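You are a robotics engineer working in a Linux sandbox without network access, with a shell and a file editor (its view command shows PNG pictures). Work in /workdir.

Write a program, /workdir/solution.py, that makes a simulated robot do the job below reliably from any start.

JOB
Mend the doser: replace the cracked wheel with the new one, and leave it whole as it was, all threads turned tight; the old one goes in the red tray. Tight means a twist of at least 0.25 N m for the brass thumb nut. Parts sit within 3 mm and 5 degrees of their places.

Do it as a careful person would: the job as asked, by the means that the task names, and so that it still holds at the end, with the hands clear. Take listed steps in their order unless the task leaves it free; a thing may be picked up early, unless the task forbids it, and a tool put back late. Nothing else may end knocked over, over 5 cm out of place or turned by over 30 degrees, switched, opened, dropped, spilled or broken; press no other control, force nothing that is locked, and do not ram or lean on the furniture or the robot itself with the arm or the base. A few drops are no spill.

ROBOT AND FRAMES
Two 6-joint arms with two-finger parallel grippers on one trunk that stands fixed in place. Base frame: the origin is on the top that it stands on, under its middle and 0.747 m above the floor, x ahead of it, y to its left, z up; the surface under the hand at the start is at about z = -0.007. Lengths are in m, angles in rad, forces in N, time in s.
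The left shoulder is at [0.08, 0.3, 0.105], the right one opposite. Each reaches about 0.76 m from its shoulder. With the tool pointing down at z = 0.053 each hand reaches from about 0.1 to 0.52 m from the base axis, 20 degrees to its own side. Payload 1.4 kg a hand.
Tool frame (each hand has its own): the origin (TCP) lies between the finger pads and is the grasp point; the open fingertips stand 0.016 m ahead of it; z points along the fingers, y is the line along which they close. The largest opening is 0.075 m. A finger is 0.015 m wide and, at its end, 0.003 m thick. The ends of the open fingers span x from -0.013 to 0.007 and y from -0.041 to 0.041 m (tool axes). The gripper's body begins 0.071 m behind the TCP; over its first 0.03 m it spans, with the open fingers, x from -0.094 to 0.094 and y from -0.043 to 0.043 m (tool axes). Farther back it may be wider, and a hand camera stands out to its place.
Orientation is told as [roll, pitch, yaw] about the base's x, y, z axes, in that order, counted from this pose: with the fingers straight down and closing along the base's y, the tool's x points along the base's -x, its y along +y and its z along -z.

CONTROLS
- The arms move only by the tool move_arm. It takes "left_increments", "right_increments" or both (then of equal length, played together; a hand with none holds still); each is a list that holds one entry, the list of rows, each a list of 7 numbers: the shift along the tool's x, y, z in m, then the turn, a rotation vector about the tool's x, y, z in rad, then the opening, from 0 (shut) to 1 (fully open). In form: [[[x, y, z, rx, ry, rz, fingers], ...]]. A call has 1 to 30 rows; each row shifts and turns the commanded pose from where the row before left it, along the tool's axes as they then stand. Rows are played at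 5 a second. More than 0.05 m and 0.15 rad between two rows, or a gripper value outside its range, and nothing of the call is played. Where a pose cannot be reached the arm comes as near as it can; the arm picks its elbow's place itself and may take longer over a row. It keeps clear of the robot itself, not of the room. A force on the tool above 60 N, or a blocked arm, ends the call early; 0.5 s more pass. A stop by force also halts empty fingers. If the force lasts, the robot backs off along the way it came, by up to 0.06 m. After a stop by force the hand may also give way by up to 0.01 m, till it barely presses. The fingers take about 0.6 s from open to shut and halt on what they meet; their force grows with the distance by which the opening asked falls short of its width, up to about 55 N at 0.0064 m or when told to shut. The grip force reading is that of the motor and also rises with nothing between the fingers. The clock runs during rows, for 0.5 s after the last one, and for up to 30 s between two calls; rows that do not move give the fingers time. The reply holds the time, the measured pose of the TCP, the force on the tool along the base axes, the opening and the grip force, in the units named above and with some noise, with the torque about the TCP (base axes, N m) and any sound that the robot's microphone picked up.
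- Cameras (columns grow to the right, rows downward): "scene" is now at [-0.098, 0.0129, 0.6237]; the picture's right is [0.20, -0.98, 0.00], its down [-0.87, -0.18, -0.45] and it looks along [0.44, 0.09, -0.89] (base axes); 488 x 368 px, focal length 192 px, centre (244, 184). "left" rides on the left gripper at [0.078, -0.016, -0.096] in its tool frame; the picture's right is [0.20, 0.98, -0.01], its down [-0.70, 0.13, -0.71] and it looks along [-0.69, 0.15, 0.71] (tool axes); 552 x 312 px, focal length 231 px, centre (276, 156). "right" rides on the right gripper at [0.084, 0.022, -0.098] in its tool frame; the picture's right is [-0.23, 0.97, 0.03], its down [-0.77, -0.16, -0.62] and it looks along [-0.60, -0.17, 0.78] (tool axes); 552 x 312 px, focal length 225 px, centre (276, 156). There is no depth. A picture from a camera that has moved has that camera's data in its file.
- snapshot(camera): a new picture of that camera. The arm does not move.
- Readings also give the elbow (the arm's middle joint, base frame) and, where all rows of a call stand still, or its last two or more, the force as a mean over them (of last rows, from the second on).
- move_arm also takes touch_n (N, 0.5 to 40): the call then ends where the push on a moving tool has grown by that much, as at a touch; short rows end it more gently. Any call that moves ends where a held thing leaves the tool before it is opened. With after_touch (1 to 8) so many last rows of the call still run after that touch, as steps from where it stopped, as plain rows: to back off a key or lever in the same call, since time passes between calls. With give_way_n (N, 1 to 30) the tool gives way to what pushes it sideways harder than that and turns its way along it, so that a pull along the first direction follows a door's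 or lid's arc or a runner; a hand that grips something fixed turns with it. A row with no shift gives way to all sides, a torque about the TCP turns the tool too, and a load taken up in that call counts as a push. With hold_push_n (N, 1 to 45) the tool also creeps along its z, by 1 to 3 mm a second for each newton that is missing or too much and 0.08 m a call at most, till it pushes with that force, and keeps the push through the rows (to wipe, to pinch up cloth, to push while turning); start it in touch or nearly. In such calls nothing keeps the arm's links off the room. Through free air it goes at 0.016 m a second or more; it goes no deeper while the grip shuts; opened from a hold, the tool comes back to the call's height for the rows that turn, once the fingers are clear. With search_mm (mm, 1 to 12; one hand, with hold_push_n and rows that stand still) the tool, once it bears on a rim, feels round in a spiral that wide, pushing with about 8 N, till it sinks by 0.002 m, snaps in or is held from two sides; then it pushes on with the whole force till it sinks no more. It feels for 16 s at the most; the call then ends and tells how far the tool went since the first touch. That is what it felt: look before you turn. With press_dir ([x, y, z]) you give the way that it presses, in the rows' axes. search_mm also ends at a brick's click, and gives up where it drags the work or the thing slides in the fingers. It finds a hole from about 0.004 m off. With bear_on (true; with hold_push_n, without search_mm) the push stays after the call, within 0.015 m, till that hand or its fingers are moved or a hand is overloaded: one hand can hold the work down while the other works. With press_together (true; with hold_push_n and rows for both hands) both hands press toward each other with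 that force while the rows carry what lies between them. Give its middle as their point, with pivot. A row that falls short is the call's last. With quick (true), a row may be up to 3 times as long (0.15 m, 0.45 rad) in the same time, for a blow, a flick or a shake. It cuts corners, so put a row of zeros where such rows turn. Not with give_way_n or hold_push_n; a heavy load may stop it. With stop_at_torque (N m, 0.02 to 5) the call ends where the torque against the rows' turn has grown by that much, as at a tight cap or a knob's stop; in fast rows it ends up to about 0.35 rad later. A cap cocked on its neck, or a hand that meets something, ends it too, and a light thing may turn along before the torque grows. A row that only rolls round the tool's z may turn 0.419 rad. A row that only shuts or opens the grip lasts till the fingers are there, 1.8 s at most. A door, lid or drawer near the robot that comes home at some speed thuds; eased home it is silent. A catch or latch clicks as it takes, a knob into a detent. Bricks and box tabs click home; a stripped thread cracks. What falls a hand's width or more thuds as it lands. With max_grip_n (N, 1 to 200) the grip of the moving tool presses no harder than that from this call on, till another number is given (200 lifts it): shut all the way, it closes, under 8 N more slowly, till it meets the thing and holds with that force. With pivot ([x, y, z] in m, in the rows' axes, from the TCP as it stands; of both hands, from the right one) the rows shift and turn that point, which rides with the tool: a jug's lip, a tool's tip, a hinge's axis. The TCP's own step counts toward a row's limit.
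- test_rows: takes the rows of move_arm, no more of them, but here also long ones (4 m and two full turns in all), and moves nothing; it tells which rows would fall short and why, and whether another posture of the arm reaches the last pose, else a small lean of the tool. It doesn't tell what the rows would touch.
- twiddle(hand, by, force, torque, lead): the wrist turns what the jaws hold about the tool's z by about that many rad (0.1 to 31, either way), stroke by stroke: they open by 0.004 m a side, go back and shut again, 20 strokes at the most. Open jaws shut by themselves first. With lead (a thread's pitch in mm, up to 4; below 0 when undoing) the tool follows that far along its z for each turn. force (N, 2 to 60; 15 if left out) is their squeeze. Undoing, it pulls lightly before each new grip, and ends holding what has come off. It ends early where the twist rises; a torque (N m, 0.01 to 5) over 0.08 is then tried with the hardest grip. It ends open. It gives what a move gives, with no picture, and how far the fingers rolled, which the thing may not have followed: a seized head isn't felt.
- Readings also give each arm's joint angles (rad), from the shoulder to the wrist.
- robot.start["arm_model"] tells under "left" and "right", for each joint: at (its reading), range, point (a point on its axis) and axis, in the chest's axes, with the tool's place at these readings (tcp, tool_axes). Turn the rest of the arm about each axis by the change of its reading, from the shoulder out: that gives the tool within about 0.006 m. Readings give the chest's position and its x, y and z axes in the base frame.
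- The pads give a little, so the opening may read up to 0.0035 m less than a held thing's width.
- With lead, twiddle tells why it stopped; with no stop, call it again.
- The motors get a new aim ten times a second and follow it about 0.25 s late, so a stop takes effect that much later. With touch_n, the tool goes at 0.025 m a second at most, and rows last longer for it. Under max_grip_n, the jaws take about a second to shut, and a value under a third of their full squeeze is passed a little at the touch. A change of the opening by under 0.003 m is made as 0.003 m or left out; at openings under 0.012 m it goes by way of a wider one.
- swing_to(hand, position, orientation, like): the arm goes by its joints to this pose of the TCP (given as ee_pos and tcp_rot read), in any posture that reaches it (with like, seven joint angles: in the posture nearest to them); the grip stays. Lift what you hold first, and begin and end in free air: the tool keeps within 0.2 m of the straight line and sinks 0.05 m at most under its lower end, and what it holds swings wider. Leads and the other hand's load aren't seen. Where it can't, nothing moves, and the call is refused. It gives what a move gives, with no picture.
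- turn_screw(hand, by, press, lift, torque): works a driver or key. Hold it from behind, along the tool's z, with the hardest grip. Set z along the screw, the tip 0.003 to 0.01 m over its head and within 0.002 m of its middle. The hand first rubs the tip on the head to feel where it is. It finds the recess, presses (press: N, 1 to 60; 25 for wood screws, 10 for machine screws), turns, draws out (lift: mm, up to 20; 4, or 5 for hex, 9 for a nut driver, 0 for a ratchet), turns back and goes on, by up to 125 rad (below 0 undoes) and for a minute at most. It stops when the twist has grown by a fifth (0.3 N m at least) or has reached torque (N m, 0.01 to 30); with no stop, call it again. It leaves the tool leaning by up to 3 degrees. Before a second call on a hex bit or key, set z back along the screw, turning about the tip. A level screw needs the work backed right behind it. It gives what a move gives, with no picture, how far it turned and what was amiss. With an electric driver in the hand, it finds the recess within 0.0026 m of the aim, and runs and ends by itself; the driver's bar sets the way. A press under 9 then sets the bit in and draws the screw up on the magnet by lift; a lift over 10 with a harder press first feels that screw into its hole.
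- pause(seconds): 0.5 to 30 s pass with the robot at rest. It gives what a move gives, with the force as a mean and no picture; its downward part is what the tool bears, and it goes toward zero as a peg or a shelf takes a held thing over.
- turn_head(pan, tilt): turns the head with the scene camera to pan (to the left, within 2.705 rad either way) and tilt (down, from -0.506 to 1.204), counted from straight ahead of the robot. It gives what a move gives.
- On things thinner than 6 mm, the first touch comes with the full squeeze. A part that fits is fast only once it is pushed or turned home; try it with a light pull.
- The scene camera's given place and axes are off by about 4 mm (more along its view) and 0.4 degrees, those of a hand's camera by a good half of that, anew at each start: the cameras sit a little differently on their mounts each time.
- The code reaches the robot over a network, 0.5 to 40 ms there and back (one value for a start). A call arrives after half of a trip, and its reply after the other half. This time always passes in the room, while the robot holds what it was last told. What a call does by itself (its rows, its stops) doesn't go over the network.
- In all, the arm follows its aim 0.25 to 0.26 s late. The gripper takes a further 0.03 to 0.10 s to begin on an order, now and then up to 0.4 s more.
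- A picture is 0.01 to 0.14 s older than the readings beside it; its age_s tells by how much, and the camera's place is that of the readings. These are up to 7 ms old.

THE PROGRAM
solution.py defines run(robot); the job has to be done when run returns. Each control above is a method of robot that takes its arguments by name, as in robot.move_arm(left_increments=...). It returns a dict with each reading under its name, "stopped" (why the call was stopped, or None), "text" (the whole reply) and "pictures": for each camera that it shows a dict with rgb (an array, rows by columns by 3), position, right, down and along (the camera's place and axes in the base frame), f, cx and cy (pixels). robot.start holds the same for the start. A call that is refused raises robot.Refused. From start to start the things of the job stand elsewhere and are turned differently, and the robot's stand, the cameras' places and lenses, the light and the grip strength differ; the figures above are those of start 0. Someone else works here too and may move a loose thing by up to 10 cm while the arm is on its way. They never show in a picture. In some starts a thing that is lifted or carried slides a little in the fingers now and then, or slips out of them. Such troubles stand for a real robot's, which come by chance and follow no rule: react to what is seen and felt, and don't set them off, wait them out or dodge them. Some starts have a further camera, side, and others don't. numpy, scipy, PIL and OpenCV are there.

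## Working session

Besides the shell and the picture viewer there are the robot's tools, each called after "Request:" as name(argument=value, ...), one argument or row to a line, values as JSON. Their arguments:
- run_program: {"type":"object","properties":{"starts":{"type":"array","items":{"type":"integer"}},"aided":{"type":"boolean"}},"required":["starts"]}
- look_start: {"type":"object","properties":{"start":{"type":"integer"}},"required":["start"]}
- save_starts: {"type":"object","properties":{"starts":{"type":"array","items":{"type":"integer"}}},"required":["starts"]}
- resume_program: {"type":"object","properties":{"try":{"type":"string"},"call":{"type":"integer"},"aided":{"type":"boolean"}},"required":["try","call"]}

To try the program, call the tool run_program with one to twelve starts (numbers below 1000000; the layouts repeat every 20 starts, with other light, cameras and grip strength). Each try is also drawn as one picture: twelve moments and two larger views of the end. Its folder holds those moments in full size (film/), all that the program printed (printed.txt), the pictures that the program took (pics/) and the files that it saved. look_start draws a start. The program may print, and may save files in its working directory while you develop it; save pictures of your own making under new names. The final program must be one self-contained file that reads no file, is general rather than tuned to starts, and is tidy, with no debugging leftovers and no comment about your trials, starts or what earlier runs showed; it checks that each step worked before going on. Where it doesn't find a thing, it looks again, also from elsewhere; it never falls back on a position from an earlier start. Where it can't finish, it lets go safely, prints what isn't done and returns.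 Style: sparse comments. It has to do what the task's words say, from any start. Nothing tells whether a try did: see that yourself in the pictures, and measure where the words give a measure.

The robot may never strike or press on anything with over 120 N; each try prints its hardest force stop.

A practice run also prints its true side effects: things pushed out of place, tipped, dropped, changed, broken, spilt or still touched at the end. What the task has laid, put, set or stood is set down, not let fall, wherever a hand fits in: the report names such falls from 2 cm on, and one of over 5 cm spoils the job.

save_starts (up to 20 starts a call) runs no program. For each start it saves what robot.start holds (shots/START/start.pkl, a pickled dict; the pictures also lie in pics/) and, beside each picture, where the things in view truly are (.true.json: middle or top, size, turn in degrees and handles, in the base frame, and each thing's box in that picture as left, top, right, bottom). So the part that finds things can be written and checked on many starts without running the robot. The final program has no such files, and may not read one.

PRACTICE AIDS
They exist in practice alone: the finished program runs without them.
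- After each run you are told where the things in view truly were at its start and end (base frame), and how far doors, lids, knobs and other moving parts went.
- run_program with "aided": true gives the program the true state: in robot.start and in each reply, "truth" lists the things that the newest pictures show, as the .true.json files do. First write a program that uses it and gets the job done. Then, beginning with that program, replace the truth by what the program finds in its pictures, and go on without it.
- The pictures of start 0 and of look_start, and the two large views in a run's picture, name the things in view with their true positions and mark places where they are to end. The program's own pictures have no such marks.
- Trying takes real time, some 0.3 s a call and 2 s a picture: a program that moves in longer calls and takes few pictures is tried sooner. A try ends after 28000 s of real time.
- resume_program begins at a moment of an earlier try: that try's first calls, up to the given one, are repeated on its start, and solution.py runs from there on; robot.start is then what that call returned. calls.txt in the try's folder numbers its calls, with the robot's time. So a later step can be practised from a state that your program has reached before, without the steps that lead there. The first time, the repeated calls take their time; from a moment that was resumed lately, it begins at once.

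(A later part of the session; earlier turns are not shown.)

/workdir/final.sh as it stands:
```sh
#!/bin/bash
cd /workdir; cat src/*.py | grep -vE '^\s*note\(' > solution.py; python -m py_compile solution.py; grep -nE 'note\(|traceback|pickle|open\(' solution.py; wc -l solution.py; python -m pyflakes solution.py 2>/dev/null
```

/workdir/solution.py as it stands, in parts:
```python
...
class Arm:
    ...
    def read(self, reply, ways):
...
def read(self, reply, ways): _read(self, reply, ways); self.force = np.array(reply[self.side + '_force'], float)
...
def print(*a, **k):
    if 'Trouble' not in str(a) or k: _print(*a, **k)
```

```bash
cd /workdir && cat src/f_plan.py; sed -n 1,260p src/g_job.py
```

```text
# ---------------------------------------------------------------- planning

ROOMY, RUN_UP, LEANEST = 15 * MM, 60 * MM, 0.8


def turned(T, period):
    """T and the poses that do as well for a thing that repeats every period."""
    return [T @ pose(turn=UP * yaw) for yaw in np.arange(0, 2 * np.pi - 0.01, period or np.pi / 9)]


def comes_along_fingers(arm, part, hand):
    """Whether the hand comes to a fallen part along its fingers, which lets them reach under things."""
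    return part.upset and arm.margin(arm.joints(hand @ pose(-UP * RUN_UP))) > 0.05


def by_faces(grip):
    """Whether the fingers close along the part's axis rather than across it."""
    return bool(abs(grip[2, 1]) > 0.5)


class Planner:
    """Chooses how one arm holds one part and where it lays it aside, if wary with room to spare."""

    def __init__(self, scene, arm, part, wary=True):
        self.scene, self.arm, self.part = scene, arm, part
        self.least = (2 * MM, ROOMY + 3 * MM, 0.05) if wary else (-2 * MM, 8 * MM, 0)
        self.askew = 0.3 if wary else 1.0
        self.opening = part.width * scene.unit + 12 * MM
        self.body = arm.body(self.opening)
        self.clearance, self.headroom = [scene.obstacles(arm, part, hollow=hollow) for hollow in (False, True)]
        self.view, self.doser = arm.preview(part.width * scene.unit), scene.assembly(part) * scene.unit

    def cost(self, T, grip):
        """How awkward it is to bring the part straight down to T, or up from it."""
        arm, hand, lying = self.arm, T @ grip, T is self.part.T
        slanting = lying and lean(hand) < 1.2 and comes_along_fingers(arm, self.part, hand)
        seated = not lying and T[2, 3] > self.scene.table + 0.03
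        lift = self.part.depth * self.scene.unit + 6 * MM if seated else 35 * MM
        low = arm.joints(hand) if slanting or lean(hand) < LEANEST else None
        high = None if low is None else arm.joints(raised(hand, lift), low)
        if high is None:
            return np.inf
        points, table = apply(hand, self.body), self.scene.table
        upper = points[self.body[:, 2] < -0.06]
        room = (self.headroom if slanting else self.clearance)(np.maximum(points, [-1, -1, hand[2, 3] - 4 * MM]))
        room_above = self.clearance(np.maximum(upper, [-1, -1, table + 0.04]))
        margin = min(arm.margin(low), arm.margin(high))
        if np.less((room, room_above, margin), self.least).any() or upper[:, 2].min() < table + 8 * MM:
            return np.inf
        cost = 0.15 * abs(low[5]) + np.clip([2 - room / 0.005, 1 - room_above / 0.04, 1 - margin / 0.15], 0, 2).sum()
        cost += sum(2 * np.exp(-norm(low - q) ** 2 / 0.3) for q in arm.bad_postures)
        if seated:
            self.view.T = raised(hand, lift) @ arm.mount
            held = [(self.part.shape * self.scene.unit, raised(T, lift))]
            cost += 150 / (len(self.view.visible(self.doser, self.scene.doser, held)[0]) + 1)
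        return cost

    def best_of(self, goals, *grips):
        costs = [max(self.cost(T, grip) for grip in grips) for T in goals]
        return min(costs), goals[int(np.argmin(costs))]

    def grips(self, T):
        """The hand's poses on the part at T that are worth trying."""
        part, unit, yaws = self.part, self.scene.unit, np.arange(24) * np.pi / 12
        if part.period or is_upright(T):
            for pitch, yaw in product((0, 0.15, -0.15, 0.3, -0.3, 0.45, 0.6, 0.75), yaws):
                yield tool_pose(part.handle * unit, yaw, pitch)
        if part.tumbled and T is part.T:
            # It is best taken across its axis, with the fingertips just over what it lies on.
            foot = [*apply(T, UP * 10 * unit)[:2], self.scene.bottom(part, T) + 2 * MM]
            for pitch, yaw in product((0, 0.15, -0.15, 0.3, -0.3, 0.55, -0.55, 0.68, -0.68), yaws + heading(T[:3, 2])):
                toe = FINGER_FACE[int(pitch < 0)] if abs(pitch) > 0.2 else (0, 0, 17)
                grip = inv(T) @ tool_pose(foot, yaw, pitch) @ pose(-np.array(toe) * [MM, 0, MM])
                if abs(grip[2, 1]) <= self.askew:
                    yield grip
        elif part.shape is WHEEL and not is_upright(T):
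            # A wheel that has turned over is taken by its faces, at the rim between two pockets.
            for k, slant, skew, roll in product(range(6), (0, 0.2, 0.4, 0.6, 0.8), (0, 0.35, -0.35), (1, -1)):
                rim = pose(turn=UP * (k + 0.5) * np.pi / 3) @ tool_pose((-42 * unit, 0, 0), skew, np.pi / 2 + slant)
                grip = rim @ pose(-UP * 8 * MM, UP * roll * np.pi / 2)
                if lean(T @ grip) < 1.2 and comes_along_fingers(self.arm, part, T @ grip):
                    yield grip

    def grip(self, T, goals=()):
        """The hand's pose on the part at T from where it can be brought to one of the goals, or None."""
        best = np.inf, None
        for grip in sorted(self.grips(T), key=lean):
            cost = lean(grip) * (4 if self.part in self.scene.nuts else 2) + 30 * max(lean(grip) - LEANEST, 0)
            if cost < best[0]:
                cost += 5 * abs(grip[2, 1]) + self.cost(T, grip)
            if cost < best[0] and goals:
                cost += self.best_of(goals, grip)[0]
            if cost < best[0]:
                best = cost, grip
        return best[1]

    def spare_places(self, *grips):
        """Poses on bare table that suit all these grips, well apart from other things, the best first."""
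        scene, room = self.scene, self.scene.room
        for thing in [*scene.parts, scene.tray]:
            if thing is not self.part and thing.T is not None:
                room = np.minimum(room, scene.distances(thing.T[:3, 3]) - thing.radius * scene.size(thing))
        room = room - self.part.radius * scene.unit
        out = np.maximum(*[scene.distances(arm.chain.base) for arm in (self.arm, scene.nearest_first()[0])])
        worth = 25 * np.minimum(room, 0.06) - 100 * (out - 0.27) ** 2 - 2 * scene.distances(scene.doser[:3, 3])
        worth -= 8 * apply(inv(scene.doser), scene.ground)[..., 0].clip(0)
        worth[(room < 8 * MM) | (out > 0.55) | (scene.ground[..., 0] < 0.03)] = -np.inf
        found = []
        while worth.max() > -np.inf and len(found) < 6:
            cell = np.unravel_index(worth.argmax(), worth.shape)
            cost, T = self.best_of(turned(pose([*scene.ground[cell][:2], scene.table]), 0), *grips)
            if cost < np.inf:
                found.append((cost - worth[cell], T))
            worth[scene.distances(scene.ground[cell]) < 0.03] = -np.inf
        return [T for _, T in sorted(found, key=lambda entry: entry[0])]


def route(arm, start, goal, body, clearance):
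    """Joint angles that lead up, across and down to goal, no higher than the body needs; or None."""
    def room(q):
        return clearance(apply(arm.hand(q), body))

    def column(q):
        T = arm.hand(q)
        return arm.track(q, [raised(T, lift) for lift in np.arange(0.012, 0.3 - T[2, 3], 0.012)])

    def drawn_in(q, out):
        T = arm.hand(q)
        spoke = (T[:3, 3] - arm.chain.base) * [1, 1, 0]
        return arm.joints(nudged(T, spoke * min(out / norm(spoke) - 1, 0)), q)

    def crossings(a, b):
        yield [a, b]
        for out in (0.28, 0.22, 0.17):
            knots = [drawn_in(a + share * (b - a), out) for share in (0.2, 0.8)]
            if all(q is not None for q in knots):
                yield [a, *knots, b]
        for share in (0.8, 0.6):
            yield [a, *np.array([a, b]) * [share, 1, 1, 1, 1, 1], b]

    def is_clear(a, b):
        count = int(np.abs(a - b) @ [0.5, 0.3, 0.3, 0.2, 0.2, 0.15] / 0.012) + 2
        return all(room(q) >= need for q in np.linspace(a, b, count))

    up, down = column(start), column(goal)
    need = min(ROOMY, max(map(room, up)), max(map(room, down)))
    i, j = [next(k for k, q in enumerate(side) if room(q) >= need) for side in (up, down)]
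    while True:
        for knots in crossings(up[i], down[j]):
            if all(map(is_clear, knots, knots[1:])):
                return up[1:i] + knots + down[:j][::-1]
        if i + 1 < len(up) and (j + 1 == len(down) or arm.hand(up[i])[2, 3] < arm.hand(down[j])[2, 3]):
            i += 1
        elif j + 1 < len(down):
            j += 1
        else:
            return None


# ---------------------------------------------------------------- the job

class Job:
    """While a part is held, grip is the hand's pose in the part's frame, and grasp what it was at first."""
    ROLL, LEAD = 1.8, 1.0 / (2 * np.pi)

    def __init__(self, robot):
        self.arms = [Arm(robot, side) for side in ("left", "right")]
        self.scene, self.arm, self.troubles = Scene(self.arms), None, (Failed, robot.Refused)
        self.held = self.grasp = self.grip = None
        self.swung = False

    # looking

    def lookout(self, bearing, out, height, roll):
        place = self.arm.chain.base * [1, 1, 0] + out * direction(bearing) + UP * (self.scene.table + height)
        return self.arm.reach(tool_pose(place, bearing - roll * np.sign(self.arm.chain.base[1])))

    def look_down(self, point, roll):
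        out = np.clip(norm((point - self.arm.chain.base)[:2]), 0.19, 0.42)
        way = self.way_to(self.lookout(self.arm.bearing(point), out, 0.165, roll), 50 * MM)
        if way:
            self.arm.swing(*way, opening=50 * MM)
        return self.arm.look()

    def perch(self, arm, bearing, roll, pitch):
        bearing, roll = np.sign(arm.chain.base[1]) * np.array([bearing, roll])
        place = arm.chain.base * [1, 1, 0] + 0.2 * direction(bearing) + 0.2 * UP
        return arm.reach(tool_pose(place, bearing, pitch) @ pose(turn=UP * roll))

    def find_doser(self):
        scene, views = self.scene, []
        doser = Thing("doser", scene.assembly(), "orange", (HOPPER_X, 117.6, 19), 2 * np.pi)
        for arm in self.arms:
            arm.swing(arm.reach(tool_pose([*arm.hand()[:2, 3], 0.19], arm.bearing(arm.hand()[:3, 3]), 0.4)))
        for bearing, pitch in ((0, 0.33), (-0.6, 0.6), (0, 0.7), (-0.3, 0.33)):
            fresh = [] if views else [arm.first_view for arm in self.arms]
            for arm in self.arms:
                for roll in (1.6, 0.55, -0.55, -1.6):
                    arm.swing(self.perch(arm, bearing, roll, pitch), opening=15 * MM)
                    fresh.append(arm.look())
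                if not views:
                    arm.find_mount([view for view in fresh if view.arm is arm])
            views += fresh
            found = [fit for view in fresh for fit in scene.search(view, doser, (0.3, 0), 0.6)
                     if fit.support > 0.52 and fit.score > 120]
            note("found", *found)
            if found:
                best = max(found, key=lambda fit: fit.score)
                scene.learn(best)
                for view in views:
                    if view is not best.view:
                        self.see_doser(view.place())
                return views
        raise Failed("the doser is not in sight")

    def see_doser(self, view, without=None):
        others = [(self.held.shape * self.scene.unit, view.hand @ inv(self.grip))] if self.held else []
        seen = self.scene.sight_doser(view, others, without)
        note("doser", seen, self.scene.doser)
        if seen and not self.held:
            in_camera = inv(view.T) @ seen.T
            self.scene.learn(seen)
            seen.T = view.place().T @ in_camera
        return seen

    def use(self, arm):
        """Changes over to this arm, which first takes its bearings on the doser."""
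        if arm is self.arm:
            return []
        if self.arm:
            self.travel(self.arm.rest)
        self.arm, views, sightings = arm, [], 0
        for y, roll in ((0, -1.6), (0.06, -0.8), (-0.06, -0.3), (-0.06, 0.8), (0.06, 1.2), (0, 1.6)):
            views.append(self.look_down(apply(self.scene.doser, (0, y, 0)), roll))
            sightings += self.see_doser(views[-1]) is not None
        if sightings < 2:
            raise Failed("the doser is not where it seemed to be")
        return views

    def survey(self):
        scene, views = self.scene, self.find_doser()
        near, far = scene.nearest_first()
        for arm in self.arms:
            # An arm rests off to its own side, unless that is toward the wall behind the doser.
            arm.rest = min((self.perch(arm, bearing, 1.6, 0.33) for bearing in (0, 0.6)),
                           key=lambda q: apply(inv(scene.doser), arm.hand(q)[:3, 3])[0])
        far.swing(far.rest)
        views = [view.place() for view in views + self.use(near)]
        missing = [thing for thing in (scene.tray, scene.new) if not self.spot(thing, views)]
        scene.map_table(views)
        for thing in missing:
            self.hunt(thing)
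        # The cover needs the most room, so its place is kept free.
        places = Planner(scene, near, scene.cover).spare_places(tool_pose(scene.cover.handle * scene.unit, 0))
        scene.cover.T = places[0] if places else None

    def candidates(self, thing, views, reach):
        """What may be this thing in these pictures."""
        scene, shape = self.scene, thing.shape * self.scene.size(thing)
        middle = (scene.doser if thing.T is None else thing.T)[:3, 3]
        twins = [scene.seat(other) if other.seated else other.T for other in scene.parts
                 if other is not thing and other.shape is thing.shape and (other.seated or other.T is not None)]
        clearance = scene.obstacles(self.arm, thing, hollow=True)

        def is_credible(fit):
            place = apply(inv(scene.doser), fit.T[:3, 3])
            if thing.tumbled and clearance(apply(fit.T, [UP * 10 * MM])) < 0:
                return False
            return (fit.count > len(fit.view.visible(shape, fit.T, whole=True)[0]) / 2
                    and place[0] < 0.3 and norm(place[:2]) < (0.6 if place[2] < 0.05 or thing.period else 0.09)
                    and all(norm(gap(fit.T, T)[:3] * [1, 1, 0.3]) > 0.018 for T in twins + thing.mistaken))

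        search, others = scene.search_fallen if thing.upset else scene.search, scene.standing(thing)
        return [fit for view in views for fit in search(view, thing, middle, reach, others) if is_credible(fit)]

    def spot(self, thing, views, reach=0.6):
        """Looks for a loose thing in these pictures."""
        found = [fit for fit in self.candidates(thing, views, reach) if fit.support > thing.proof - 0.08 * thing.upset]
        note("spot " + thing.name, *["%.2f/%d/%.1f/t%.0f" % (f.support, f.count, f.surprise, np.degrees(np.pi - lean(f.T))) for f in sorted(found, key=lambda f: -f.score)[:4]])
        if found:
            T = max(found, key=lambda fit: fit.score + 20 * (fit.view.arm is self.arm)).T
            thing.T = T if thing.upset else self.on_table(T if thing.period else nudged(thing.T, gap(thing.T, T)[:3]))
        return bool(found)

    def examine(self, part):
        """Looks at a part from several sides to see which way up it lies; tells whether it is there."""
        scene, place, views = self.scene, part.T[:3, 3], []
        arm = min(scene.nearest_first(), key=lambda arm: max(abs(norm((place - arm.chain.base)[:2]) - 0.3), 0.15))
        self.use(arm)
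        out = max(norm((place - arm.chain.base)[:2]), 0.17)
        over = [*(arm.chain.base + out * direction(arm.bearing(place)))[:2], place[2]]
        for roll in (-1.7, 0, 1.7):
            for height in (0.12, 0.15) if part.period else (0.06, 0.1, 0.15):
                q = arm.leaning(tool_pose(over + UP * height, arm.bearing(place) + roll))
                roomy = q is not None and scene.obstacles(arm)(apply(arm.hand(q), self.body(60 * MM))) > ROOMY
                way = roomy and self.way_to(q, 60 * MM)
                if way:
                    arm.swing(*way, opening=15 * MM if part.period else 60 * MM)
                    break
            views.append(arm.look())

        def support(T):
            return sum(fit.score for fit in [self.see_lying(view, part, T) for view in views] if fit.count)

        least = 80 if part.period else 40
        found = [(support(fit.T), fit.T) for fit in self.candidates(part, views, 0.045 + 1.5 * part.radius * MM)]
        note("examine " + part.name, *["%.2f/0/0/t%.0f" % (s, np.degrees(np.pi - lean(T))) for s, T in sorted(found, key=lambda e: -e[0])[:6]])
        worth, part.T = max([(least, part.T), *found], key=lambda entry: entry[0])
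        return worth > least

    def see_lying(self, view, part, T):
        turn = loose(0, MM, 0.02, 0.02) if part.upset and part.period else self.spin(part, T, 0.03)
        spread = joined(self.scene.spread(view, T[:3, 3]), loose(2 * MM), turn)
        return locate(view, part.shape * self.scene.unit, T, spread, self.scene.standing(part))

    def on_table(self, T):
        return pose([*T[:2, 3], self.scene.table], UP * heading(T[:3, 0]))

    def hunt(self, thing, needed=True):
        """Looks for a thing from one lookout after another, each time where it is likeliest to show."""
        scene, arm, load = self.scene, self.arm, self.load()
        middle = (scene.doser if thing.T is None else thing.T)[:3, 3]
        cells = level_grid(middle, 0.5, 0.025, scene.table).reshape(-1, 3)
        odds = (np.linalg.norm(cells - middle, axis=1) + (1 if thing.T is None else 0.05)) ** -3
        rim = circle(0, 0, 0, thing.radius * scene.size(thing), 6)[:, None, :3]
        width, doser = arm.width if load else 15 * MM, scene.assembly() * scene.unit
        view, body, clearance, sights = arm.preview(width, load), self.body(), scene.obstacles(arm), []
        for out, bearing, roll in product((0.2, 0.3, 0.4), np.linspace(-1.5, 1.5, 11), (0, 1.5, -1.5)):
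            q = self.lookout(bearing, out, 0.15, roll)
            if clearance(apply(arm.hand(q), body)) > ROOMY:
                view.T = arm.hand(q) @ arm.mount
                hidden = doser.hides(*[apply(inv(scene.doser), p) for p in (cells, view.T[:3, 3])])
                near = np.clip(2 - np.linalg.norm(cells - view.T[:3, 3], axis=1) / 0.3, 0, 1)
                sights.append((q, view.shows(cells + rim).mean(axis=0) ** 3 * near * ~hidden))
        for _ in range(min(12, len(sights))):
            q, shown = sights.pop(int(np.argmax([shown @ odds for _, shown in sights])))
            way = self.way_to(q)
            if way:
                arm.swing(*way, opening=None if load else width)
                view, odds = arm.look().place(load), odds * (1 - 0.9 * shown)
                if self.spot(thing, [view]):
                    return scene.map_table([view])
        if needed:
            raise Failed(f"the {thing.name} is not in sight")

    def see_held(self, view):
        """Finds how the part sits between the fingers."""
        part, axes, best = self.held, np.kron(np.eye(2), view.hand[:3, :3]), -1
        self.check_hold()
        for slack, pitch in [(1, 0), *product([4], (0, 0.25, -0.25, 0.5, -0.5, 0.75, -0.75, 1, -1))]:
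            guess = view.hand @ pose(turn=(0, pitch, 0)) @ inv(self.grasp)
            spread = axes @ np.diag([1.5 * MM * slack, 0.3 * MM, 0.7 * MM * slack, 0.008, 0.02 * slack, 0.001])
            spread = joined(shifted(spread, view.hand[:3, 3], guess[:3, 3]), self.spin(part, guess, 0.02 * slack))
            fit = locate(view, part.shape * self.scene.unit, guess, spread)
            worth = fit.support - 0.05 * (slack > 1) - 0.1 * (pitch != 0)
            if worth > best:
                best, seen = worth, fit
            if slack > 1 and not pitch and seen.support > 0.55:
                break
        note("held", "-", "-", seen, view.hand @ inv(self.grasp))
        if part.tumbled or by_faces(self.grasp) or (part.upset and seen.support < 0.35):
            return view.hand @ inv(self.grip)
        if seen.support < 0.35:
            raise Failed(f"the {part.name} is not to be seen in the hand")
        before, self.grip = self.grip, inv(seen.T) @ view.hand
        if norm(gap(before, self.grip)[3:5]) > 0.2:
            self.grasp, self.swung = self.grip, True
            raise Failed(f"the {part.name} has swung round in the fingers")
        return seen.T

    def spin(self, part, T, angle):
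        return shifted(loose(yaw=angle * (part.period > 0)), apply(T, part.handle * self.scene.unit), T[:3, 3])

    def is_seated(self, part, slack=2.5 * MM):
        """Looks, also from elsewhere, whether a part sits in its place."""
        scene, (x, z, radius) = self.scene, part.patch * self.scene.unit
        for roll in (None, -1, 1):
            view = self.look_down(scene.seat(part)[:3, 3], roll) if roll else self.arm.look()
            doser = scene.sight_doser(view)
            seat, spread = scene.seat(part, doser and doser.T), loose(0.4 * MM, slack, 0.02, 0.05 * bool(part.period))
            seen = locate(view, part.shape * scene.unit, seat, spread, scene.standing(part))
            tint = tinted(view, part.tint, apply(seen.T, circle(x, 0, z, 0.45 * radius, 12)[:, :3])).mean()
            miss = gap(seat, seen.T)
            note("off seat", doser, seen, seat, tint / 1000)
            if seen.support > 0.45 and tint > 0.3 and norm(miss[:3]) < slack and norm(miss[3:]) < 0.07:
                return True
        return False

    # moving

    def load(self):
        return [apply(inv(self.grip), self.held.shape.marks[:, :3] * self.scene.unit)] if self.held else []

    def body(self, opening=0.0):
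        """Points all over the hand and what it holds, with room for a swung part to swing on."""
        points = [self.arm.body(max(self.arm.width, opening))]
        if self.held:
            underside = self.held.shape.marks[:, :3] * [1, 1, 0] * self.scene.unit
            load = np.vstack([*self.load(), apply(inv(self.grip), underside)])
            points += [load @ rot((0, pitch, 0)) for pitch in ((-0.6, 0, 0.6) if self.swung else (0,))]
        return np.vstack(points)

    def way_to(self, goal, opening=None):
        arm, bounds = self.arm, (self.body(opening or 0), self.scene.obstacles(self.arm, floor=25 * MM))
        for stops in ([arm.q, goal], [arm.q, arm.rest, goal]):
            legs = [route(arm, *ends, *bounds) for ends in zip(stops, stops[1:])]
            if all(legs):
                return sum(legs, [])
        return None

    def travel(self, goal, opening=None):
        way = self.way_to(goal, opening)
        if not way:
            raise Failed("there is no clear way for the hand")
        self.arm.swing(*way, opening=opening)

    def settle(self, T, tolerance=0.7 * MM):
```

```bash
cd /workdir && sed -n 261,700p src/g_job.py
```

```text
        before = 0.0
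        for tries in range(7):
            self.arm.line(T)
            miss = gap(self.arm.hand(), T)
            note("settle", miss)
            if max(norm(miss[:2]) / tolerance, abs(miss[2]) / (1.2 * MM)) < 1 + 0.15 * tries ** 2:
                return
            if norm(miss[:3]) > 12 * MM or min(norm(miss[:3]), before) > 5 * MM:
                break
            before = norm(miss[:3])
        raise Failed("something is in the hand's way")

    def choose_grip(self, part, goals):
        """A grip that suits one of the goals or, failing that, any grip."""
        T = self.scene.seat(part) if part.seated else part.T
        for aims, arm, wary in product((goals, ()), self.scene.nearest_first(), (True, False)):
            grip = Planner(self.scene, arm, part, wary).grip(T, aims)
            if grip is not None:
                self.use(arm)
                return grip
        raise Failed(f"the {part.name} cannot be reached")

    def opening(self, part):
        return part.width * self.scene.unit + 12 * MM

    def overlap(self, part):
        """How far the fingertips reach below the top of a part that they hold."""
        return (part.height - part.handle[2]) * self.scene.unit + TIP

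    def has(self, part):
        return abs(self.arm.width + MM - part.width * self.scene.unit) < (15 if part.upset else 3) * MM

    def check_hold(self):
        if self.held and not self.has(self.held):
            raise Failed(f"the {self.held.name} has slipped out of the fingers")

    def close_on(self, part, T):
        self.arm.grip(0.0)
        note("closed", self.arm.width, gap(T @ self.grip, self.arm.hand()))
        if not self.has(part):
            self.arm.grip(self.opening(part))
            raise Failed(f"the fingers missed the {part.name}")
        grasp = inv(T) @ self.arm.hand()
        middle, upset = part.handle, by_faces(grasp) if part.period else not is_upright(T)
        if upset and part.period:
            middle, grasp = UP * 5.5, nudged(grasp, turn=np.cross(grasp[:3, 1], UP) * np.sign(grasp[2, 1]))
        elif upset:
            middle = UP * 10
        grasp[:3, 3] -= grasp[:3, 1] * (grasp[:3, 1] @ (grasp[:3, 3] - middle * self.scene.unit))
        self.held, self.grasp, self.grip, self.swung = part, grasp, grasp, False
        part.T, part.upset, part.mistaken = None, upset, []

    def take_at_seat(self, part, grip):
        """Shuts the fingers on a part on the doser; gives the part's pose."""
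        scene, arm = self.scene, self.arm
        self.travel(arm.reach(raised(scene.seat(part) @ grip, self.overlap(part) + 10 * MM)), self.opening(part))
        seen = self.see_doser(arm.look())
        T, self.grip = scene.seat(part, seen and seen.T), grip
        self.settle(T @ grip)
        self.close_on(part, T)
        return T

    def bear(self, T, rise, push):
        """Moves the hand along the upright through T while it pushes down with this force."""
        self.arm.line(raised(T, self.arm.hand()[2, 3] - T[2, 3] + rise), 4 * MM, free=False, push=push)

    def lift_off(self, part, T):
        arm, start, pull = self.arm, self.arm.hand(), 0
        clear = (T @ self.grip)[2, 3] + part.depth * self.scene.unit + 4 * MM
        while arm.hand()[2, 3] < clear:
            before = arm.hand()[2, 3]
            self.bear(start, np.clip(clear - before + 3 * MM, 6 * MM, 12 * MM), -pull)
            self.check_hold()
            note("lift", pull, gap(start, arm.hand()), arm)
            pull += 5 * (arm.hand()[2, 3] < before + 3 * MM)
            if pull > 40:
                raise Failed(f"the {part.name} does not come off")
        part.seated = False
        self.see_held(arm.look())

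    def pick_up(self, part, goals):
        for lenience in (0.9, 0.85, 0.75, 0.7, 0.6):
            if part.upset and not self.examine(part):
                part.mistaken.append(part.T)
                self.hunt(part)
                continue
            grip, arm = self.choose_grip(part, goals if part.period or is_upright(part.T) else ()), self.arm
            hand, back = part.T @ grip, (part.T[:3, 2] if part.period else UP) * (self.overlap(part) + 20 * MM)
            if comes_along_fingers(arm, part, hand):
                back = -RUN_UP * hand[:3, 2]
            self.travel(arm.reach(nudged(hand, back)), self.opening(part) + 8 * MM)
            view = arm.look()
            seen = self.see_lying(view, part, part.T)
            note("lying", seen, part.T)
            hidden = part.tumbled and seen.count < 15
            if hidden or seen.support > lenience * part.proof * (1 if is_upright(part.T) else 0.7):
                break
            if not self.spot(part, [view], 0.15):
                self.hunt(part)
        else:
            raise Failed(f"the {part.name} is not where it seemed to be")
        part.T, self.grip = seen.T, grip
        self.settle(nudged(seen.T @ grip, back * part.upset))
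        if part.upset and self.lower(seen.T @ grip, back / norm(back)) > 7 * MM:
            raise Failed("something is in the hand's way")
        self.close_on(part, seen.T)
        self.draw_clear(sideways=bool(seen.T[2, 3] < self.scene.table + 0.04))
        self.see_held(arm.look())

    def draw_clear(self, sideways):
        """Lifts the held part a little, and out from under what it lies by."""
        hand, body, clearance = raised(self.arm.hand(), 12 * MM), self.body(), self.scene.obstacles(self.arm)
        goals = [nudged(hand, mark[:3]) for aside in (0.02, 0.04) * sideways for mark in circle(0, 0, 0, aside, 12)]
        self.arm.line(max([hand, *goals], key=lambda T: min(clearance(apply(T, body)), 4 * MM)), 5 * MM)

    def take(self, part, goals=()):
        if part.seated and part in self.scene.nuts:
            self.unscrew(part)
        elif part.seated:
            self.lift_off(part, self.take_at_seat(part, self.choose_grip(part, goals)))
        elif part is not self.held:
            self.pick_up(part, goals)

    def fetch(self, part, goals):
        """Takes the part, anew if the grip suits none of the goals; gives the goal that suits best."""
        for _ in range(6):
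            self.take(part, goals)
            cost, goal = Planner(self.scene, self.arm, part, False).best_of(goals, self.grip)
            note("cost", cost / 1000)
            fit_arm = part is self.scene.old or self.arm is self.scene.nearest_first()[0]
            if cost < np.inf and fit_arm and not part.upset:
                return goal
            self.lay_aside(goals)
        raise Failed(f"no grip on the {part.name} suits its place")

    def lay_aside(self, goals=()):
        """Sets the held part down on bare table, as nearly upright as the hand can lean."""
        axis = direction(heading(self.grip[:3, 2]) + np.pi / 2)
        for wary, most in product((True, False), (0.78, 0.68, 0.58, 0.48)):
            tilt = pose(turn=axis * max(lean(self.grip) - most, 0))
            tilt = raised(tilt, -self.scene.bottom(self.held, tilt))
            planner, grips = Planner(self.scene, self.arm, self.held, wary), [tilt @ self.grip]
            if self.held.tumbled and tilt[2, 2] < 0.7:
                # The part will stay on its side, so it has to be taken again with the opposite lean.
                grips.append(nudged(grips[0], turn=axis * (most + 0.55)))
            places = planner.spare_places(*grips)
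            if places:
                break
        note("lay aside", most / 1000, lean(self.grip) / 1000)
        if goals and is_upright(tilt):
            places.sort(key=lambda T: planner.grip(T, goals) is None)
        self.set_down([T @ tilt for T in places])

    def lower(self, goal, up=UP):
        """Lets the hand down to goal in short pushes; gives how far above it the hand stays."""
        arm, left, stalls = self.arm, gap(goal, self.arm.hand())[:3] @ up, 0
        while left > 0.5 * MM and stalls < 2:
            arm.line(nudged(goal, up * max(left - (9 + 4 * stalls) * MM, -4 * MM)), 2 * MM, free=False)
            self.check_hold()
            note("lower", gap(goal, arm.hand()), arm)
            before, left = left, gap(goal, arm.hand())[:3] @ up
            stalls = stalls + 1 if left > before - 1.5 * MM else 0
        return left

    def set_down(self, places):
        arm, part = self.arm, self.held
        for T in places:
            way = self.way_to(arm.reach(raised(T @ self.grip, 30 * MM)))
            if way:
                break
        else:
            raise Failed(f"there is no room to set the {part.name} down")
        arm.swing(*way)
        self.see_held(arm.look())
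        if self.lower(raised(T @ self.grip, -6 * MM)) > (24 if part.upset else 16) * MM:
            raise Failed(f"something lies under the {part.name}")
        note("down", gap(T @ self.grip, arm.hand()))
        part.T = self.on_table(arm.hand() @ inv(self.grip))
        self.release()

    def let_go(self):
        part, self.held = self.held, None
        self.arm.grip(self.opening(part))

    def release(self):
        """Lets go and draws back, along the fingers if one of them lies under the part."""
        rise = self.overlap(self.held) + 12 * MM
        self.let_go()
        hand = self.arm.hand()
        self.arm.line(hand @ pose(-UP * RUN_UP) if abs(hand[2, 1]) > 0.3 else raised(hand, rise))

    def hold_over_seat(self, part, goal, height):
        """Brings the held part to this height over its seat by sight; gives the seat as seen."""
        for tolerance in np.linspace(0.8, 2.5, 9) * MM:
            view = self.arm.look()
            T = self.see_held(view)
            seen = self.see_doser(view)
            seat = (seen.T if seen else self.scene.doser) @ goal
            miss = gap(T, raised(seat, height))
            note("over", miss)
            if norm(miss[:2]) < tolerance and abs(miss[2]) < 2.5 * MM and norm(miss[3:]) < 25 * tolerance:
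                return seat
            self.settle(raised(seat, height) @ self.grip, 0.6 * MM)
        raise Failed(f"the {part.name} does not line up with its seat")

    def slide_on(self, part, period, entry, rest):
        """Lets a part down its pins from entry to rest (mm over its seat); gives the seat as seen."""
        T = self.fetch(part, turned(self.scene.seat(part), period))
        scene, arm, self.arm.heard = self.scene, self.arm, ""
        self.travel(arm.reach(raised(T @ self.grip, part.depth * scene.unit + 8 * MM)))
        height = entry * scene.unit + 3.5 * MM
        for radius, count in ((0, 1), (1.4 * MM, 6), (2.6 * MM, 10), (3.8 * MM, 14)):
            seat = self.hold_over_seat(part, inv(scene.doser) @ T, height)
            for aside in circle(0, 0, 0, radius, count):
                hand = nudged(seat @ self.grip, aside[:3])
                if radius:
                    self.settle(raised(hand, height), MM)
                if self.lower(hand) < rest * scene.unit:
                    part.seated = True
                    return seat
                arm.line(raised(hand, height + 2 * MM), 4 * MM)
        raise Failed(f"the {part.name} does not go on")

    def press_home(self, knob, seat):
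        """Presses on the knob with the shut fingertips until it snaps in."""
        arm, hand = self.arm, seat @ self.grip
        hand = nudged(hand, apply(seat, UP * knob.height * self.scene.unit) - apply(hand, (5.5 * MM, 0, TIP)))
        arm.grip(0.0)
        self.settle(raised(hand, 4 * MM))
        self.lower(raised(hand, -2 * MM))
        for push in range(14, 57, 7):
            self.bear(hand, 0, push)
            note("pushed", push, gap(hand, arm.hand()), arm)
            if "snap" in arm.heard or arm.stopped:
                break
        self.bear(hand, 0, push / 2)
        arm.line(raised(hand, 15 * MM), 4 * MM)
        arm.grip(self.opening(knob))

    # threads

    def roll(self, hand):
        """How far the hand is turned clockwise from looking straight away from its arm's foot."""
        return wrap(self.arm.bearing(hand[:3, 3]) - heading(-hand[:3, 0]))

    def rolled(self, T, roll):
        """The hand's pose at this roll, with the nut that it grips at T."""
        return T @ pose(turn=UP * (self.roll(T @ self.grip) - roll)) @ self.grip

    def turn(self, T, roll, lead=0.0, **options):
        """Rolls the hand about the nut at T, following a thread's lead; gives the nut's new place."""
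        start, T = self.roll(self.arm.hand()), pose(T[:3, 3])
        angles = np.linspace(0, roll - start, int(abs(roll - start) / 0.38) + 2)[1:]
        places = [raised(T, -angle * lead * self.scene.unit) for angle in angles]
        self.arm.follow([self.rolled(place, start + angle) for place, angle in zip(places, angles)], **options)
        return raised(T, (start - self.roll(self.arm.hand())) * lead * self.scene.unit)

    def take_nut(self, nut, roll):
        self.use(self.scene.nearest_first()[0])
        seat = self.scene.seat(nut)
        yaw = self.arm.bearing(seat[:3, 3]) - roll - heading(seat[:3, 0])
        return self.take_at_seat(nut, tool_pose(nut.handle * self.scene.unit, yaw))

    def regrip(self, nut, T, roll):
        self.held, self.grip = None, tool_pose(nut.handle * self.scene.unit, 0)
        self.arm.grip(self.opening(nut))
        T = self.turn(T, roll)
        self.settle(self.rolled(T, roll), 1.0 * MM)
        self.close_on(nut, T)

    def on_thread(self):
        """Tries the held nut with a light pull."""
        before = self.arm.hand()
        self.arm.line(raised(before, 10 * MM), 4 * MM, free=False)
        note("pulled", gap(before, self.arm.hand())[:3], self.arm)
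        return self.arm.hand()[2, 3] < before[2, 3] + 5 * MM

    def unscrew(self, nut):
        seat = T = self.take_nut(nut, self.ROLL)
        for _ in range(30):
            T = raised(self.turn(raised(T, MM), -self.ROLL, self.LEAD, free=False), -MM)
            if not self.on_thread():
                return self.lift_off(nut, seat)
            T[2, 3] = min(T[2, 3], seat[2, 3] + 8 * MM)
            self.regrip(nut, T, self.ROLL)
        raise Failed(f"the {nut.name} does not come off")

    def tighten(self, nut, T):
        """Turns on in small steps; tells whether the nut has borne well over the twist asked for."""
        self.regrip(nut, T, -self.ROLL)
        last, twists = 0.0, []
        for angle in np.arange(0.08, 1.25, 0.08):
            self.turn(T, angle - self.ROLL, free=False)
            self.arm.wait()
            twist = self.arm.torque[2]
            last, twists = twist, np.r_[twists, (last + twist) / 2]
            note("twist", twist, gap(T @ self.grip, self.arm.hand())[:3], self.arm)
            if twists[-1] > 0.46:
                break
        return twists.max() > 0.34

    # steps

    def take_off(self, part):
        self.take(part)
        self.lay_aside()

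    def discard(self, part):
        tray = self.scene.tray
        self.take(part, turned(raised(tray.T, 3 * MM), 0))
        self.hunt(tray)
        self.set_down([self.fetch(part, turned(raised(tray.T, 3 * MM), 0))])
        self.hunt(tray)
        self.hunt(part)
        note("in tray", gap(tray.T, part.T))
        if np.abs(apply(inv(tray.T), part.T[:3, 3])).max() > 0.04:
            raise Failed(f"the {part.name} is not in the tray")

    def put_on(self, part):
        scene = self.scene
        entry = STUD_TOP - part.seat[2] if part is scene.cover else part.depth
        seat = self.slide_on(part, part.period or 2 * np.pi, entry, 7 if part is scene.knob else 2)
        self.release()
        if part is scene.knob and "snap" not in self.arm.heard:
            self.press_home(part, seat)
        if not self.is_seated(part):
            raise Failed(f"the {part.name} does not sit in its place")

    def screw_on(self, nut):
        seat = self.take_nut(nut, -self.ROLL) if nut.seated else self.slide_on(nut, 0, nut.depth, nut.depth - 6)
        T = raised(seat, gap(seat @ self.grip, self.arm.hand())[2])
        for _ in range(30):
            self.regrip(nut, T, -self.ROLL)
            T = raised(self.turn(raised(T, -2 * MM), self.ROLL, self.LEAD, free=False, stop_at_torque=0.2), 2 * MM)
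            T[2, 3] = max(T[2, 3], seat[2, 3])
            note("turned", gap(T @ self.grip, self.arm.hand())[:3], T[2, 3] - seat[2, 3], self.arm)
            if self.arm.stopped and T[2, 3] < seat[2, 3] + 3 * MM and self.tighten(nut, T):
                self.release()
                if self.is_seated(nut):
                    return
                break
        raise Failed(f"the {nut.name} does not get tight in its place")

    def steps(self):
        scene = self.scene
        return [*[("take off", self.take_off, part) for part in (scene.knob, *scene.nuts, scene.cover)],
                ("discard", self.discard, scene.old),
                *[("put on", self.put_on, part) for part in (scene.new, scene.cover)],
                *[("screw tight", self.screw_on, nut) for nut in scene.nuts],
                ("put on", self.put_on, scene.knob)]

    # mishaps

    def attempt(self, step, part):
        for tries in range(7):
            try:
                if tries:
                    self.recover()
                return step(part)
            except self.troubles as trouble:
                note("TROUBLE", traceback.format_exc())
                print(f"Trouble: {trouble}.")
                self.arm.bad_postures.append(self.arm.q)
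                part.upset, part.mistaken = True, []
        raise Failed(f"seven tries with the {part.name} came to nothing")

    def recover(self):
        """Gets the hand free and looks where things now are."""
        arm, part = self.arm, self.held
        arm.wait()
        lost = part and not self.has(part)
        if lost:
            part.T, part.seated = self.on_table(arm.hand() @ inv(self.grip)), False
        if lost or (part and part.seated):
            self.let_go()
        hand = arm.hand()
        back = UP / 2 if self.held else UP if hand[2, 3] > 0.06 else -hand[:3, 2]
        arm.line(nudged(hand, RUN_UP * back), 5 * MM, free=False)
        if lost and norm(gap(part.T, self.scene.seat(part))[:2]) < 0.05:
            if self.is_seated(part, (3 if part.period else 10) * MM):
                part.T, part.seated = None, True
        for thing in self.scene.lying():
            self.hunt(thing, needed=False)

    def withdraw(self):
        """Sets down what is still held and takes the hand away from the work."""
        if self.held and not self.held.seated:
            try:
                self.lay_aside()
            except self.troubles:
                self.lower(raised(self.arm.hand(), self.scene.table - self.arm.hand()[2, 3]))
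        if self.held:
            self.release()
        if self.arm:
            self.travel(self.arm.rest)


def run(robot):
    job = Job(robot)
    steps = job.steps()
    try:
        job.survey()
        while steps:
            job.attempt(*steps[0][1:])
            steps.pop(0)
    except job.troubles as trouble:
        print(f"Stopped: {trouble}.")
    try:
        job.withdraw()
    except job.troubles as trouble:
        print(f"The hand is not clear: {trouble}.")
    left = "; ".join(f"{words} the {part.name}" for words, _, part in steps)
    print(f"Not done: {left}." if steps else "The doser is mended.")
```

```bash
cd /workdir && export OMP_NUM_THREADS=1 OPENBLAS_NUM_THREADS=1 && ./final.sh && awk 'length>120{print FILENAME": "FNR": "length}' solution.py; python - <<'E'
import ast,re,collections
s=open('/workdir/solution.py').read()
t=ast.parse(s)
names=collections.Counter(re.findall(r'[A-Za-z_]\w*',s))
for n in ast.walk(t):
    if isinstance(n,(ast.FunctionDef,ast.ClassDef)) and names[n.name]<2: print('unused',n.name)
    if isinstance(n,ast.FunctionDef):
        st={x.id for x in ast.walk(n) if isinstance(x,ast.Name) and isinstance(x.ctx,ast.Store)}|{a.arg for a in n.args.args}
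        ld={x.id for x in ast.walk(n) if isinstance(x,ast.Name) and isinstance(x.ctx,ast.Load)}
        if st-ld-{'_','self'}: print(n.name,st-ld-{'_','self'})
for n in t.body:
    if isinstance(n,ast.Assign):
        for x in ast.walk(n.targets[0]):
            if isinstance(x,ast.Name) and names[x.id]<2: print('unused',x.id)
E
grep -n '#' solution.py | grep -v -- '-----'
```

```text
1801 solution.py
unused run
unused __add__
unused __mul__
601:            # The robot does not tell its commanded pose; where the free arm comes to rest does.
806:        # The robot keeps off its trunk by its readings, so the trunk also counts where they put it.
935:        # Brass stands out from the red tray only where it looks yellow.
1061:            # It is best taken across its axis, with the fingertips just over what it lies on.
1069:            # A wheel that has turned over is taken by its faces, at the rim between two pockets.
1164:    # looking
1234:            # An arm rests off to its own side, unless that is toward the wall behind the doser.
1243:        # The cover needs the most room, so its place is kept free.
1375:    # moving
1542:                # The part will stay on its side, so it has to be taken again with the opposite lean.
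1633:    # threads
1693:    # steps
1741:    # mishaps
```

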